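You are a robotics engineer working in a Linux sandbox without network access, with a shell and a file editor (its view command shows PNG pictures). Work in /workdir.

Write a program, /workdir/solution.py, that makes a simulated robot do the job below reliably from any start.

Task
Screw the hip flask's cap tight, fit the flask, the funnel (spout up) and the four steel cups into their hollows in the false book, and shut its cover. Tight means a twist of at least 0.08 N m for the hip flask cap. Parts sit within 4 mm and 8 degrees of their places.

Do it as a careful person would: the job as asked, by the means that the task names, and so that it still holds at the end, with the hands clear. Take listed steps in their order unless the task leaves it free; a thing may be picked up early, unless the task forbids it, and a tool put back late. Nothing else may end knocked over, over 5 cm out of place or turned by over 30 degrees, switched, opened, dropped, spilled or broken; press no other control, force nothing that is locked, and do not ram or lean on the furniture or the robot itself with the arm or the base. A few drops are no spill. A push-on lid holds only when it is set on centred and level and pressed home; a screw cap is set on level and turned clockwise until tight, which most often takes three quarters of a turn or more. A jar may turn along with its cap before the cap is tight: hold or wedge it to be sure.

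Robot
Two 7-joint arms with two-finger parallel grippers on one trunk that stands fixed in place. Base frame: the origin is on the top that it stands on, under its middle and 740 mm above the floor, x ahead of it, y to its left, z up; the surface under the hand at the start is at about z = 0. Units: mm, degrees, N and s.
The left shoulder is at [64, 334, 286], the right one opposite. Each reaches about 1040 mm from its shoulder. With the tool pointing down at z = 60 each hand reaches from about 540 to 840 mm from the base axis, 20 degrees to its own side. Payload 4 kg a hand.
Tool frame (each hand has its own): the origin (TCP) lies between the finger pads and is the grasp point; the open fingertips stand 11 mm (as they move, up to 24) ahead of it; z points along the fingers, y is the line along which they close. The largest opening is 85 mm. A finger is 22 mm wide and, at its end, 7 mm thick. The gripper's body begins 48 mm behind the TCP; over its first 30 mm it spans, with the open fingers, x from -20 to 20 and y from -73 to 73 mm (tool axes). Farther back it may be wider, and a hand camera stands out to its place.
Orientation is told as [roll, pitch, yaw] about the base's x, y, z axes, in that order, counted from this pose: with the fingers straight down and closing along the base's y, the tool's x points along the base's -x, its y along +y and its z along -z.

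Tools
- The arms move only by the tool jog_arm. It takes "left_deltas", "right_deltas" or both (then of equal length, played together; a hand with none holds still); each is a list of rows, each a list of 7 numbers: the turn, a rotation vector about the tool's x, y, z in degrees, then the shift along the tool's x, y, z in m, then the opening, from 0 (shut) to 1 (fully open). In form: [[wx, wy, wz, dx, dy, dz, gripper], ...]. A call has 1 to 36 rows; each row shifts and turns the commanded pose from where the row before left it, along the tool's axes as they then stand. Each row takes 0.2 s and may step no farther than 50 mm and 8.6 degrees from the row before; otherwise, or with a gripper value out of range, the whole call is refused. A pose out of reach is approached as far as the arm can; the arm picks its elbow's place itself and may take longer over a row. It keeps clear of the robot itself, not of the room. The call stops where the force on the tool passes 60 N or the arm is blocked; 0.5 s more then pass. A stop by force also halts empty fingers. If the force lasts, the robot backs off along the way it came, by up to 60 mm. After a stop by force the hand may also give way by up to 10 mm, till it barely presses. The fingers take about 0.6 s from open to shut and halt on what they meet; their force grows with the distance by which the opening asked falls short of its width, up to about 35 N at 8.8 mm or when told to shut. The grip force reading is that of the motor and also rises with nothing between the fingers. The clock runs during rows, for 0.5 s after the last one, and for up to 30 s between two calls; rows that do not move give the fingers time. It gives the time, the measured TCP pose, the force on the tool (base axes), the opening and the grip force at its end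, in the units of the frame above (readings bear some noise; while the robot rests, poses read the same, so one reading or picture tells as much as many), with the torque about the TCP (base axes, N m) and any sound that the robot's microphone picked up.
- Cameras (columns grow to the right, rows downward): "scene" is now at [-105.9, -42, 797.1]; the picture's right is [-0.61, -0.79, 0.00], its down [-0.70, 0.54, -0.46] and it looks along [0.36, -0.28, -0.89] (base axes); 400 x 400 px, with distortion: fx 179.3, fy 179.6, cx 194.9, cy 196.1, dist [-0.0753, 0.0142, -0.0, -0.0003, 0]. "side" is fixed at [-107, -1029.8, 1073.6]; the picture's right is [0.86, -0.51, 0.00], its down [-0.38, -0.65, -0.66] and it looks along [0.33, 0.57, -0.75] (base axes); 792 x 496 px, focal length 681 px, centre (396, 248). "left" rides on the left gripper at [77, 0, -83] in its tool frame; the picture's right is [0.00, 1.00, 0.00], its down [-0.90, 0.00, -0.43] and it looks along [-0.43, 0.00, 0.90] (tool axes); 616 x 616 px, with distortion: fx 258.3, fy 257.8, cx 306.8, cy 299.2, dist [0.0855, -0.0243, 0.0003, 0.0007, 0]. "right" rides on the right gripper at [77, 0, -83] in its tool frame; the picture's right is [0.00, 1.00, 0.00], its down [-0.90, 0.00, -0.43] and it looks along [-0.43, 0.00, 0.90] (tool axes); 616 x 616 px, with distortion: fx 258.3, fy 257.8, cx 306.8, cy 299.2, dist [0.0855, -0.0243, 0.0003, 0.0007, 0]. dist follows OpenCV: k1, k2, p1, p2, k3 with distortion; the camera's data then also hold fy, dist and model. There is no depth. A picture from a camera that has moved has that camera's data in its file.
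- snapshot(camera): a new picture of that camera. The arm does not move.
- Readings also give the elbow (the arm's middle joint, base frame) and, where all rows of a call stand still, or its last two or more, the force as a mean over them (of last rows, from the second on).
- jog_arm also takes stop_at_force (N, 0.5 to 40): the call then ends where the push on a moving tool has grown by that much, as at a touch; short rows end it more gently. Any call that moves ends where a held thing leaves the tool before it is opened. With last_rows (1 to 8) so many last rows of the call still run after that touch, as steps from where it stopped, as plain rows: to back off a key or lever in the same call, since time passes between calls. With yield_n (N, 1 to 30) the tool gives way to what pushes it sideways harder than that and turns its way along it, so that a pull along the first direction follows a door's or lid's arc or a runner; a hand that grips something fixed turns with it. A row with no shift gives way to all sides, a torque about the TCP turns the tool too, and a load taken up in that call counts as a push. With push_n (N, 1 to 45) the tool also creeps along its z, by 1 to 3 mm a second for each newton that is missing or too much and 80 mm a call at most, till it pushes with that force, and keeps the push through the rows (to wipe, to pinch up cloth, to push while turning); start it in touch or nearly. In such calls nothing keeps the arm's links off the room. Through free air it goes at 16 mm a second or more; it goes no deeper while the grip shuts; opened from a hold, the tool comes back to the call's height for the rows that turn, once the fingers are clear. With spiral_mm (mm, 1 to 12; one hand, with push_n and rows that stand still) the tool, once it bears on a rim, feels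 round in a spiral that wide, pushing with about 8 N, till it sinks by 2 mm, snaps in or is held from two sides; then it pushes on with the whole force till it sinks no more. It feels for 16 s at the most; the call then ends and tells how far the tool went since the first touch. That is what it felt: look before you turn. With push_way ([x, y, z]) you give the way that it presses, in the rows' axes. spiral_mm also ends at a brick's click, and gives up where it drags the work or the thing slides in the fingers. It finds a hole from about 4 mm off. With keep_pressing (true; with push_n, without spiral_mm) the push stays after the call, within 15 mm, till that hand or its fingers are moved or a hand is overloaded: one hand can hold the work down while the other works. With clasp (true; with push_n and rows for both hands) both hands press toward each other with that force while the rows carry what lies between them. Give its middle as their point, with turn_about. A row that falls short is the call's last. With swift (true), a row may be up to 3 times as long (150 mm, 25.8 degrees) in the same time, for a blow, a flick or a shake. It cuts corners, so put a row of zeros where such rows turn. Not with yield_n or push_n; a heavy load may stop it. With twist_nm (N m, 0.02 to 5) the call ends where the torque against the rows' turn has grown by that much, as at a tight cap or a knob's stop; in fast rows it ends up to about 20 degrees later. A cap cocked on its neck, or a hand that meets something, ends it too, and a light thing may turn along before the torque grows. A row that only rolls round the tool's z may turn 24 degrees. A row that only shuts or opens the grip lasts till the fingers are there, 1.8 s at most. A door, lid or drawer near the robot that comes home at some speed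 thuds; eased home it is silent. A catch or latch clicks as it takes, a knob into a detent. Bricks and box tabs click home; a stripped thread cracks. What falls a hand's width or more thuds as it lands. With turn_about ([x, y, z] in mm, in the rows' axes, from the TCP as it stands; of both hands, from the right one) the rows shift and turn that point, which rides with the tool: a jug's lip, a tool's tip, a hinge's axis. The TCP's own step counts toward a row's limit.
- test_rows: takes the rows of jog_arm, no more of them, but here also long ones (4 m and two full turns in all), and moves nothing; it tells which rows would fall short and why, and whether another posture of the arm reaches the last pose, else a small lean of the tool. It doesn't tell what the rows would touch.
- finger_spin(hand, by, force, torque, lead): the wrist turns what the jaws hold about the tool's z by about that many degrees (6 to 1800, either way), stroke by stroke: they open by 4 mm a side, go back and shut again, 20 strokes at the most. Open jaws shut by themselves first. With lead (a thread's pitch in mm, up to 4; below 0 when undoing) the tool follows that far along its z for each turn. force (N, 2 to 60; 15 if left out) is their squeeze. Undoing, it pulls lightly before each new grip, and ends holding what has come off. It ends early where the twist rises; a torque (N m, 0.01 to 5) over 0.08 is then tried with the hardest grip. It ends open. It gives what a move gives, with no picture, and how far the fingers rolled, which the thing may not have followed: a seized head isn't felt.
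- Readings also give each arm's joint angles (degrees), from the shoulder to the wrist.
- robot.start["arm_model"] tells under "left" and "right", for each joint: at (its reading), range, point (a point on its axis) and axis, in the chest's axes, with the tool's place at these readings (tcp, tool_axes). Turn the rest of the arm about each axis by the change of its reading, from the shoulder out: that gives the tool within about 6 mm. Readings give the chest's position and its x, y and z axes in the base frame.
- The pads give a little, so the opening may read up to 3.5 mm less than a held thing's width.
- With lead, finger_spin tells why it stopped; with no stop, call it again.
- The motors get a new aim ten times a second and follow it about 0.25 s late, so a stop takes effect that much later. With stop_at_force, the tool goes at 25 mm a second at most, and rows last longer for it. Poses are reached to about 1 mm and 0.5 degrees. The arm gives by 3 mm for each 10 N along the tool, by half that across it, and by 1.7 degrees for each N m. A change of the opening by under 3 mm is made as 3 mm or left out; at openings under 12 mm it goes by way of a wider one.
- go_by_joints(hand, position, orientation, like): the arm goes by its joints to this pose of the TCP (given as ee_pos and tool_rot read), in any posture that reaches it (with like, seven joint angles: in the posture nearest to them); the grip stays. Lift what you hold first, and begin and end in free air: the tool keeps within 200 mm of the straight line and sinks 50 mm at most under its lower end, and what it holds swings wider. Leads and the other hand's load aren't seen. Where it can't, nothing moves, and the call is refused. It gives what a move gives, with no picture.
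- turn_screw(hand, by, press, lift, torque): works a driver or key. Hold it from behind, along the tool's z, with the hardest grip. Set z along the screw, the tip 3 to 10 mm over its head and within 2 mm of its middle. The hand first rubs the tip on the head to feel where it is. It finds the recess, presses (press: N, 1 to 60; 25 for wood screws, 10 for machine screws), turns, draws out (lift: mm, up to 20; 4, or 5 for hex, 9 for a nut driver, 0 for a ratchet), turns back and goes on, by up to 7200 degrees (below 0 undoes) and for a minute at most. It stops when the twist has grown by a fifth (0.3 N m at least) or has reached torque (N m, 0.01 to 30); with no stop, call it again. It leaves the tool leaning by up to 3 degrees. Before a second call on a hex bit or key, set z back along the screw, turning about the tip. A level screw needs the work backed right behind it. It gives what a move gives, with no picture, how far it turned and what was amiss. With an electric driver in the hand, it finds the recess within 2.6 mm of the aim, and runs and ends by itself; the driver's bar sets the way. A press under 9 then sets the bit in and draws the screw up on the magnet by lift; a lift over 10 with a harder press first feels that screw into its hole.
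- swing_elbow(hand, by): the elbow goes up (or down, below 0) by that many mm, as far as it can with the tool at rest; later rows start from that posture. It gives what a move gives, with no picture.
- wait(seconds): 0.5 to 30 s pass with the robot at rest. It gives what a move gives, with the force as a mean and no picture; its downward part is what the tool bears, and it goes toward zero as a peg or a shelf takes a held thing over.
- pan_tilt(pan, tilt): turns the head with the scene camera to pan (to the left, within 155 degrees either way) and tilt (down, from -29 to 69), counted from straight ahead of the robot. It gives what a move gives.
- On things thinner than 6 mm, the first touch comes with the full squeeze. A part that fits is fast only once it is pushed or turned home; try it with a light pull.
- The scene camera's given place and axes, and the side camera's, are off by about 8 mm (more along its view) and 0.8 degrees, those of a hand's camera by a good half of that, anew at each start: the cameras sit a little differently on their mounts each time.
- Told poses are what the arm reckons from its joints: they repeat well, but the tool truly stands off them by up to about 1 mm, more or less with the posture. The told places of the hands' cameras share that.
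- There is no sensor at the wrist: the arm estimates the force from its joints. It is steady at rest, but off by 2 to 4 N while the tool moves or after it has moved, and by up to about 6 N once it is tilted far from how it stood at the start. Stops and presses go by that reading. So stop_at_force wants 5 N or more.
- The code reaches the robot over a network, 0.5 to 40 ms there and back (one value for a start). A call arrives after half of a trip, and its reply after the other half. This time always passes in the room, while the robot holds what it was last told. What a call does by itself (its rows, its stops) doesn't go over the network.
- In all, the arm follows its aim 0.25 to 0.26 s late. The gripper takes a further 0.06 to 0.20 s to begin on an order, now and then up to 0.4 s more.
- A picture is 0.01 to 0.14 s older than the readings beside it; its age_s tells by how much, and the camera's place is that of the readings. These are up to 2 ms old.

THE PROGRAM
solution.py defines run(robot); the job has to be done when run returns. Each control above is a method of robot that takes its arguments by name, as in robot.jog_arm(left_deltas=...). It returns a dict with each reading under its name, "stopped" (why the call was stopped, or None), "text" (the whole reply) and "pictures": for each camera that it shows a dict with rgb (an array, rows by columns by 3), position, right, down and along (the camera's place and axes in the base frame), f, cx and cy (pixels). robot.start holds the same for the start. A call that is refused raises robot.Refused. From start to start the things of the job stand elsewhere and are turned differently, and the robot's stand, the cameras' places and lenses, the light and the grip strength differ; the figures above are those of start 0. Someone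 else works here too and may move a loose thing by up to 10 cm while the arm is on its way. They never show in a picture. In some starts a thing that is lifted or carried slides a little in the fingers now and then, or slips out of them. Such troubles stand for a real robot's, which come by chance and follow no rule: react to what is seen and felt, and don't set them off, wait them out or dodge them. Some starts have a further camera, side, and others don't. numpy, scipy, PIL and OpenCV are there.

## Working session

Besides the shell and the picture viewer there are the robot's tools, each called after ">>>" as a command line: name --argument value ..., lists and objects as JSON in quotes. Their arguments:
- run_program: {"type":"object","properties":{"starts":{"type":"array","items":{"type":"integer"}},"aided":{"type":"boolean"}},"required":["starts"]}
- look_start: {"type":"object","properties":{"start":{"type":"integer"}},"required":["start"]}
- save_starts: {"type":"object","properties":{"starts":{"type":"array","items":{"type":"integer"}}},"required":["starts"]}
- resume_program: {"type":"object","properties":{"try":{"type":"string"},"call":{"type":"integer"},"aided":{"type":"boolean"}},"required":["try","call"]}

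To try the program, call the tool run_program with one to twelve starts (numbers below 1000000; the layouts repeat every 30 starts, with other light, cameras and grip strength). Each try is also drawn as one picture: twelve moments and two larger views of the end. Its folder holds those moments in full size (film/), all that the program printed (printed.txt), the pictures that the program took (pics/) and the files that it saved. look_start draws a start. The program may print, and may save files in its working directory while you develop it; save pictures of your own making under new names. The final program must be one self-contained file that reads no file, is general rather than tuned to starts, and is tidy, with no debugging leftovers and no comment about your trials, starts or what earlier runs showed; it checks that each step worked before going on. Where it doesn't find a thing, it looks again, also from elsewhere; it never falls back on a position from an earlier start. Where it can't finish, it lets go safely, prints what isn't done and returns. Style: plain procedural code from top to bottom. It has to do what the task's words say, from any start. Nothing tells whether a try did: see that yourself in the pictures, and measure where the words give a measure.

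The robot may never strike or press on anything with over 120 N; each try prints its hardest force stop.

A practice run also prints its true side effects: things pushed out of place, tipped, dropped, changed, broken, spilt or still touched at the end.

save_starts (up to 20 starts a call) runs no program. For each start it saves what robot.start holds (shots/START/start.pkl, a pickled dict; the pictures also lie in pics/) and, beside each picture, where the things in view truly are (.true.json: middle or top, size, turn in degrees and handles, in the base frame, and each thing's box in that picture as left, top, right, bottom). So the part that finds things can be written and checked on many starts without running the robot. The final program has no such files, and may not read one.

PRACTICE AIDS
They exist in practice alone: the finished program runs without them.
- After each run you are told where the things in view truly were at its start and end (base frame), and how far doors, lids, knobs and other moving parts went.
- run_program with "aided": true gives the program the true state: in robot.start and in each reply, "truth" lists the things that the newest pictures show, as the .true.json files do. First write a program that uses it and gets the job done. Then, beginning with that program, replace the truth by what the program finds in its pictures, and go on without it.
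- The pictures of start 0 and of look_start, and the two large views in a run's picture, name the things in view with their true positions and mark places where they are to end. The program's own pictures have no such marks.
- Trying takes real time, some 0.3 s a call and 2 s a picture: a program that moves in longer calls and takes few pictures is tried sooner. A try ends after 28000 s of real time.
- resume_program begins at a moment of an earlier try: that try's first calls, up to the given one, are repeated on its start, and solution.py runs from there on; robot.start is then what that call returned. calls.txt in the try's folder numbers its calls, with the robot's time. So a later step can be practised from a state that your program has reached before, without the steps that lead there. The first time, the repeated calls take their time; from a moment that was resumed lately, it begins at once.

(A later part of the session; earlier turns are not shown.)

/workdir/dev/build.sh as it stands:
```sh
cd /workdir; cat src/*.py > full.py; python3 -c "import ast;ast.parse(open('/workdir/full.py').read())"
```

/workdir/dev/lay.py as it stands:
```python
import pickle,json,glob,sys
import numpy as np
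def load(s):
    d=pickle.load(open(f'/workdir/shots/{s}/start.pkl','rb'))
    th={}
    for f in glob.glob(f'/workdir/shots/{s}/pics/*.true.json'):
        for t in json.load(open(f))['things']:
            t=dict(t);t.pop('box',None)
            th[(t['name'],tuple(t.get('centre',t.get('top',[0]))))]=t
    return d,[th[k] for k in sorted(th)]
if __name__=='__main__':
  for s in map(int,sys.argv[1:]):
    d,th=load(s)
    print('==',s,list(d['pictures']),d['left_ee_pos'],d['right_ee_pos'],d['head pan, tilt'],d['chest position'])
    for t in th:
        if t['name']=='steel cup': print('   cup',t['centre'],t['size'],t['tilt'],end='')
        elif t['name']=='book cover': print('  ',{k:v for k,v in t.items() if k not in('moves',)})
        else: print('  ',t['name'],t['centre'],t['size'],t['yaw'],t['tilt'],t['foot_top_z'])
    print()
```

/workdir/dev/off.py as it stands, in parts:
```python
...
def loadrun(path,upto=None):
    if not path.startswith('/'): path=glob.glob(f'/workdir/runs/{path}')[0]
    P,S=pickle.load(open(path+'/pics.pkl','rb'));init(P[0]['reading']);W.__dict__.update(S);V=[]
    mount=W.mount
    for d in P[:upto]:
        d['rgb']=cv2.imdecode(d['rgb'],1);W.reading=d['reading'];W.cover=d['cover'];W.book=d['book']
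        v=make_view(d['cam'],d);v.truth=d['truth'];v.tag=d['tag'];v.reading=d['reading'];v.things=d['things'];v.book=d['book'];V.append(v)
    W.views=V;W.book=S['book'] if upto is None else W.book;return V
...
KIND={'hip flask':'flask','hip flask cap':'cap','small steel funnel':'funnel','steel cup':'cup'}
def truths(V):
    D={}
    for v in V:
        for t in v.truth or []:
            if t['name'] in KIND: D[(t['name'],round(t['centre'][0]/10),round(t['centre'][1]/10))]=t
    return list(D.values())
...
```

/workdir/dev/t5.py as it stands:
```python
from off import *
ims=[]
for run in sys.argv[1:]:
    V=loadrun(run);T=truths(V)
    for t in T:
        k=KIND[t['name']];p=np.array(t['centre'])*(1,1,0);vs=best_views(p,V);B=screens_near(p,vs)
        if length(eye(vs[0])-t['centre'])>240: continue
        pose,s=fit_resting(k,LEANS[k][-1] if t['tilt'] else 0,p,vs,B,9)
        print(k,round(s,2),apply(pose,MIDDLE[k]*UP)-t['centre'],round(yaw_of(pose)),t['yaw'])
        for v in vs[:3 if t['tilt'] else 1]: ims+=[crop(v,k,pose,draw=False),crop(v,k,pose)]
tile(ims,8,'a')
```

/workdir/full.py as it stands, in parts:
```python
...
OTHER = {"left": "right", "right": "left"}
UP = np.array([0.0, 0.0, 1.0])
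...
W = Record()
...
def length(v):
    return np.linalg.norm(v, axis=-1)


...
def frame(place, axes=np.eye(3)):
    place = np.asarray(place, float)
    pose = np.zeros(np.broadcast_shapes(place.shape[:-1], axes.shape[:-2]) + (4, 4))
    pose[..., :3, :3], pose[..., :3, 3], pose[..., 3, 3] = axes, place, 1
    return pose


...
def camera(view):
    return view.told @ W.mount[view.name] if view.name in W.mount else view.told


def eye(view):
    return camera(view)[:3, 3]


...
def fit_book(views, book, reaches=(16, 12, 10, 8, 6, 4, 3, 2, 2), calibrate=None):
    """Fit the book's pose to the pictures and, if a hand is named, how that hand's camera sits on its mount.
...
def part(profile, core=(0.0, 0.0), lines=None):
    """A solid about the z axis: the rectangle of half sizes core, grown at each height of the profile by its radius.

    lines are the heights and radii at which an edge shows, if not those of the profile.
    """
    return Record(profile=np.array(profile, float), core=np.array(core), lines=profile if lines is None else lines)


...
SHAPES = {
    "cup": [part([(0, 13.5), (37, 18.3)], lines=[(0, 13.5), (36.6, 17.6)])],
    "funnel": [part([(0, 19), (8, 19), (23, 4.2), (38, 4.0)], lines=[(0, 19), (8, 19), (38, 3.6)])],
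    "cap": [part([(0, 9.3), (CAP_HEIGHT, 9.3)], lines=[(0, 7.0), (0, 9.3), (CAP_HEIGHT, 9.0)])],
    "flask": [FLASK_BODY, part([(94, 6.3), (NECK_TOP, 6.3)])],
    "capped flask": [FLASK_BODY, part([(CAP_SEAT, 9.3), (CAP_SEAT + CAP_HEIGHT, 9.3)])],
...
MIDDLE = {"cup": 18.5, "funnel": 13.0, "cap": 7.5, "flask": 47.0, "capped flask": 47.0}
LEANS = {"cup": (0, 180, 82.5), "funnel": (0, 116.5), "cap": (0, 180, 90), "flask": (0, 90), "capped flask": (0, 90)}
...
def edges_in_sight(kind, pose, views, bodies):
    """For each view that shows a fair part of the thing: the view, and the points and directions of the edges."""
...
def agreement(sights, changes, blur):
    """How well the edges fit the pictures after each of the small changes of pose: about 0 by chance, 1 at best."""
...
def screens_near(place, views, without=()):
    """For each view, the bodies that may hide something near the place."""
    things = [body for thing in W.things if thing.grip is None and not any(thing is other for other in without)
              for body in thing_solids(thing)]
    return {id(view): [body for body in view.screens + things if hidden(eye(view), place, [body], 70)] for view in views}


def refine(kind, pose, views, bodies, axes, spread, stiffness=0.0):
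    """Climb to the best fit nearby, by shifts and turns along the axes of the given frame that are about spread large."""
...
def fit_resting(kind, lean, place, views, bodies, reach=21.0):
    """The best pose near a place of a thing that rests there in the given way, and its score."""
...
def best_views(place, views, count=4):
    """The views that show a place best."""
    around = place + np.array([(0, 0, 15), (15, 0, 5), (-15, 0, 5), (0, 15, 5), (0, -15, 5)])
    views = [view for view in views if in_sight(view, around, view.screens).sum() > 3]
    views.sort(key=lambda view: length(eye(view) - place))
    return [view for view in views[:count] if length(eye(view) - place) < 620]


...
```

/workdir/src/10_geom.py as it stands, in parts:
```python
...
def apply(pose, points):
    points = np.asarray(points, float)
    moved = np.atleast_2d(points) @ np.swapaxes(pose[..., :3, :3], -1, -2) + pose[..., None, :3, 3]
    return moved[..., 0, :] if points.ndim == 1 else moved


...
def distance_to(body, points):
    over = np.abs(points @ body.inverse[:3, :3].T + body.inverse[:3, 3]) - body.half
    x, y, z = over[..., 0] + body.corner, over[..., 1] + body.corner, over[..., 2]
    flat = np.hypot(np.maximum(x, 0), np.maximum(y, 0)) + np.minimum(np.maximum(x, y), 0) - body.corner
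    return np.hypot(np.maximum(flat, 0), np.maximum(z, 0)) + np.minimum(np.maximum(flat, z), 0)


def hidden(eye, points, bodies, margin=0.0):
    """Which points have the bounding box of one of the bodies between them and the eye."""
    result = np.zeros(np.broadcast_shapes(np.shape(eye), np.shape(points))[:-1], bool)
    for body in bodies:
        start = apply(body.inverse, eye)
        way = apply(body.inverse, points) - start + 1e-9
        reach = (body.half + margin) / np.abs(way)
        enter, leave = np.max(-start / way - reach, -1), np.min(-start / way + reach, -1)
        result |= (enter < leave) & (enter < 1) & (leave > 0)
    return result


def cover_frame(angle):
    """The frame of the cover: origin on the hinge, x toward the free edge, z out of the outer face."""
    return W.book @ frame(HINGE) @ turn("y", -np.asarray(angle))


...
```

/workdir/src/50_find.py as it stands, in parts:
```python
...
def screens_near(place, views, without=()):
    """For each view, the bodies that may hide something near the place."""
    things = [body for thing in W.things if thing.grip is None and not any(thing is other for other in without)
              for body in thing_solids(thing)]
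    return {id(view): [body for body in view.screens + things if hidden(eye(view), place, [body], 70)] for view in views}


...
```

View /workdir/v/a.png

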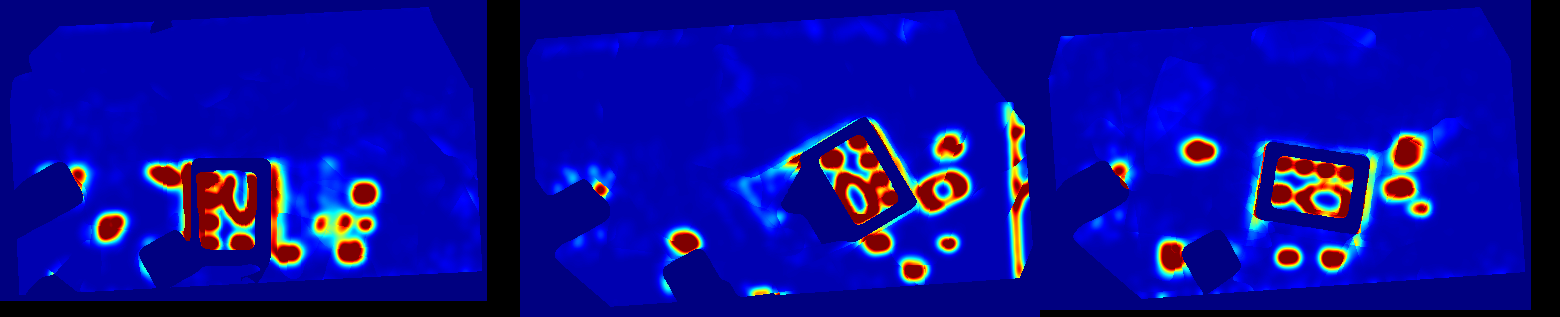

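```bash
cd /workdir; python3 - <<'E'
s=open('src/10_geom.py').read()
a=s.index('def hidden');b=s.index('def cover_frame')
s=s[:a]+'''def hidden(viewer, points, bodies, margin=0.0):
    """Which points have one of the bodies, grown by the margin, between them and the viewer."""
    viewer, points = np.broadcast_arrays(viewer, np.atleast_2d(points))
    result = np.zeros(points.shape[:-1], bool)
    for body in bodies:
        start = apply(body.inverse, viewer)
        way = apply(body.inverse, points) - start + 1e-9
        reach = (body.half + margin) / np.abs(way)
        enter, leave = np.max(-start / way - reach, -1).clip(0), np.min(-start / way + reach, -1).clip(None, 1)
        hit = enter < leave
        if body.corner and hit.any():
            shares = np.linspace(enter[hit], leave[hit], 7)[1:-1, :, None]
            hit[hit] = distance_to(body, viewer[hit] + shares * (points[hit] - viewer[hit])).min(0) < margin
        result |= hit
    return result


'''+s[b:]
open('src/10_geom.py','w').write(s)
s=open('src/50_find.py').read()
s=s.replace("[body], 70)]","[body], 70)[0]]")
open('src/50_find.py','w').write(s)
E
sh dev/build.sh; cd dev; cat >> off.py <<'E'
def recal(V):
    h=V[0].name;U=[v for v in V if v.name==h and fit_book([v],W.book,(4,3))[1]>120];W.book=fit_book(U,W.book,(4,3,2,2),h)[0]
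E
sed -i 's/T=truths(V)$/T=truths(V);recal(V)/; s/if length(eye(vs\[0\])/if not vs or length(eye(vs[0])/' t5.py; python3 t5.py 012_start0 012_start7 012_start16
```

```text
flask 0.54 [ 0.5 -0.5 -6. ] 137 138.0
funnel 0.65 [-0.9 -0.2 -6. ] 0 124.0
cup 0.64 [ 0.1 -0.8  0.5] 0 -179.0
cup 0.63 [-0.8 -0.   0.5] 0 32.0
cap 0.69 [-0.9 -0.6 -0.5] 0 30.0
flask 0.56 [-5.6  1.5  0. ] 70 69.0
funnel 0.69 [-0.2 -0.5 -6. ] 0 -126.0
cup 0.72 [-0.8  0.5  0.5] 0 51.0
cup 0.69 [-0.6 -0.1  0.5] 0 35.0
cap 0.56 [-0.4 -0.3  0.2] -99 84.0
flask 0.67 [-0.1 -0.3 -6. ] 31 32.0
cup 0.68 [0.1 0.3 0.5] 0 92.0
cap 0.76 [ 0.8  0.7 -0.5] 0 -143.0
cup 0.64 [-0.3  0.2  0.5] 0 -23.0
funnel 0.69 [-0.4  0.9 -6. ] 0 156.0
```

View /workdir/v/a.png

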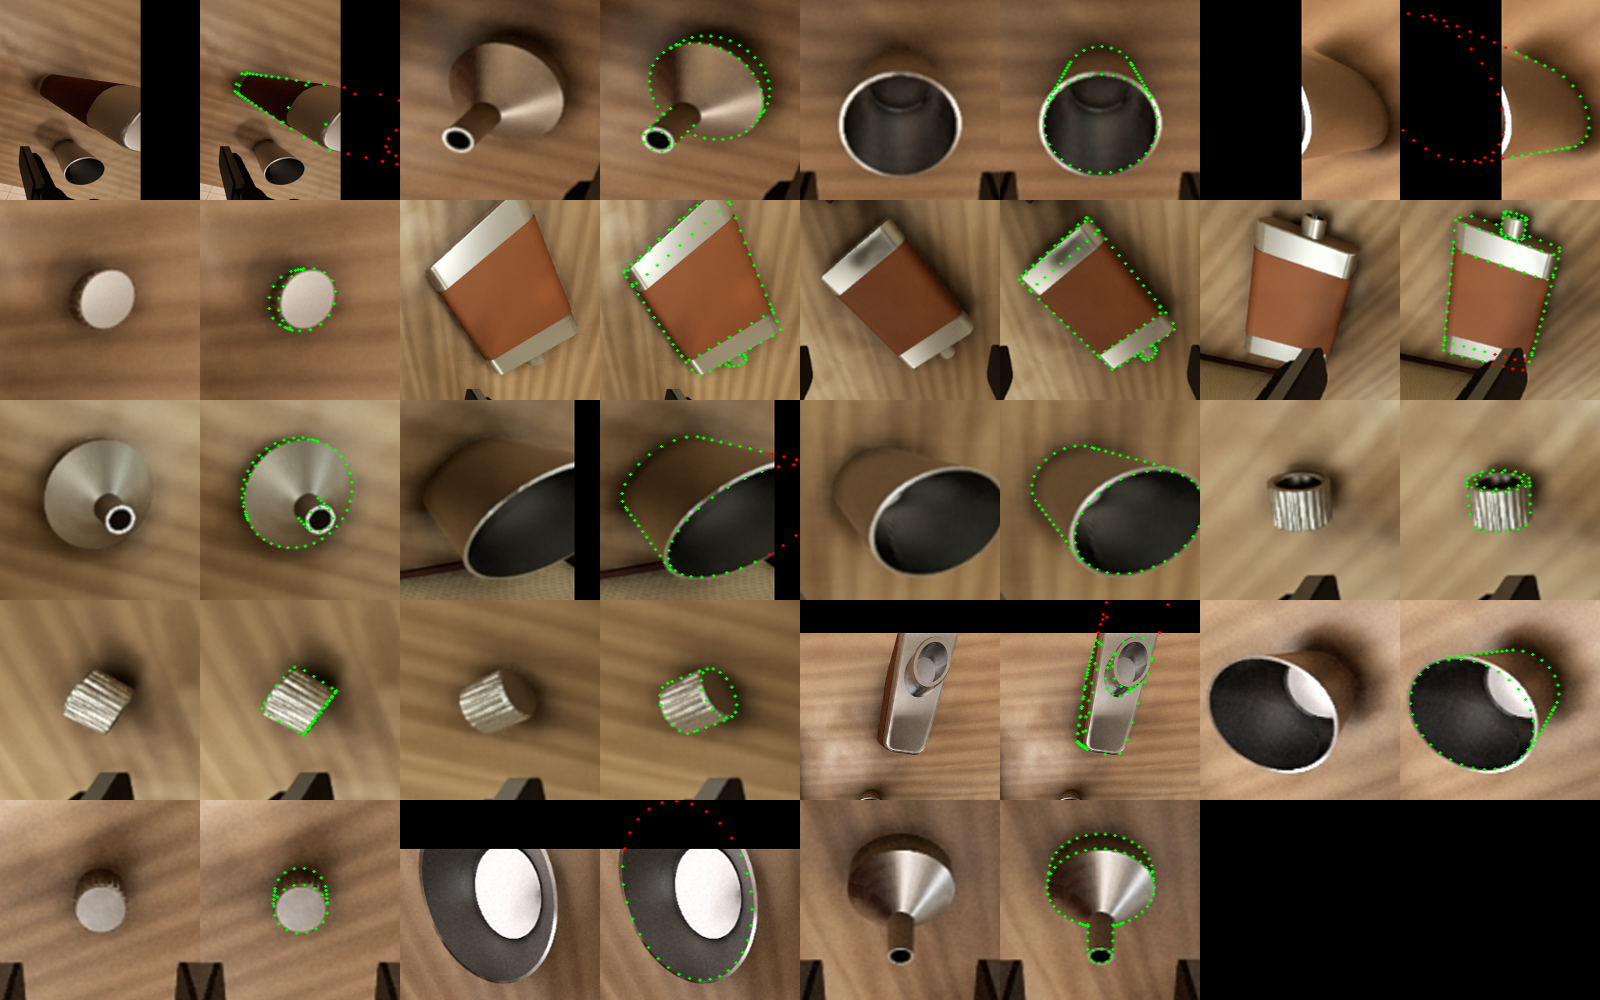

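```bash
cd /workdir/dev; cat > t6.py <<'E'
from off import *
D=[]
for run in sys.argv[1:]:
    V=loadrun(run);T=truths(V);recal(V)
    for v in V: v.told=camera(v)
    W.mount={h:np.eye(4) for h in OTHER}
    for t in T:
        k=KIND[t['name']];p=np.array(t['centre'])*(1,1,0);vs=best_views(p,V,5);B=screens_near(p,vs)
        if not vs or length(eye(vs[0])-t['centre'])>260: continue
        D.append([k,fit_resting(k,LEANS[k][-1] if t['tilt'] else 0,p,vs,B,9)[0],vs,B])
mk={'flask':(lambda a:[part([(0,a[2]),(a[5],a[2])],(a[0]-a[2],a[1]-a[2]),[(z,a[2]) for z in(0,a[3],a[4],a[5])]),part([(a[5],a[6]),(a[7],a[6])],lines=[(a[5],a[6]),(a[7],a[6]),(a[7],a[8])])],[29,10,5,17,77,94,6.2,106,4.6]),
 'cup':(lambda a:[part([(0,a[0]),(a[2],a[1])],lines=[(0,a[0]),(a[2],a[3])])],[13.5,18,37,17.4]),
 'funnel':(lambda a:[part([(0,a[0]),(a[1],a[0]),(a[2],a[3]),(a[4],a[3])],lines=[(0,a[0]),(a[1],a[0]),(a[2],a[3]),(a[4],a[5])])],[19,8,23,4.1,38,3.2]),
 'cap':(lambda a:[part([(0,a[0]),(a[1],a[0])],lines=[(0,a[3]),(0,a[0]),(a[1],a[2])])],[9.3,15,9,7])}
for k,(f,a) in mk.items():
    a=np.array(a,float);E=[d for d in D if d[0]==k]
    def sc(a):
        SHAPES[k]=f(a);return np.mean([agreement(edges_in_sight(k,p,vs[:3],B),np.eye(4)[None],0)[0] for _,p,vs,B in E])
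    print(k,round(sc(a),3))
    for it in range(3):
        for i in range(len(a)):
            ds=np.arange(-1.2,1.21,.2);s=[sc(a+np.eye(len(a))[i]*d) for d in ds];a[i]+=ds[np.argmax(ndimage.gaussian_filter1d(s,1,mode='nearest'))]
        sc(a)
        for d in E: d[1]=refine(k,d[1],d[2],d[3],frame(apply(d[1],MIDDLE[k]*UP)),(.5,.5,0,0,0,1))[0]
        print('  ',a,round(sc(a),3))
E
python3 t6.py 012_start0 012_start7 012_start16
```

```text
flask 0.583
   [ 28.8   9.8   4.8  15.8  77.4  94.4   5.  106.2   4.8] 0.653
   [ 28.8   9.8   5.   15.8  77.6  94.4   5.  106.2   4.8] 0.655
   [ 28.8   9.8   5.   15.8  77.6  94.4   5.  106.2   4.8] 0.655
cup 0.658
   [13.3 18.8 37.  17.6] 0.723
   [13.1 18.8 37.  17.6] 0.724
   [13.1 18.8 37.  17.6] 0.724
funnel 0.689
   [19.2  8.4 23.   4.5 37.8  2.8] 0.727
   [19.2  8.6 23.4  4.5 37.8  2.8] 0.732
   [19.2  8.6 23.4  4.5 37.8  2.8] 0.731
cap 0.665
   [ 9.1 14.6  8.6  7.6] 0.719
   [ 9.1 14.8  8.6  7.6] 0.727
   [ 9.1 15.   8.4  7.6] 0.729
```

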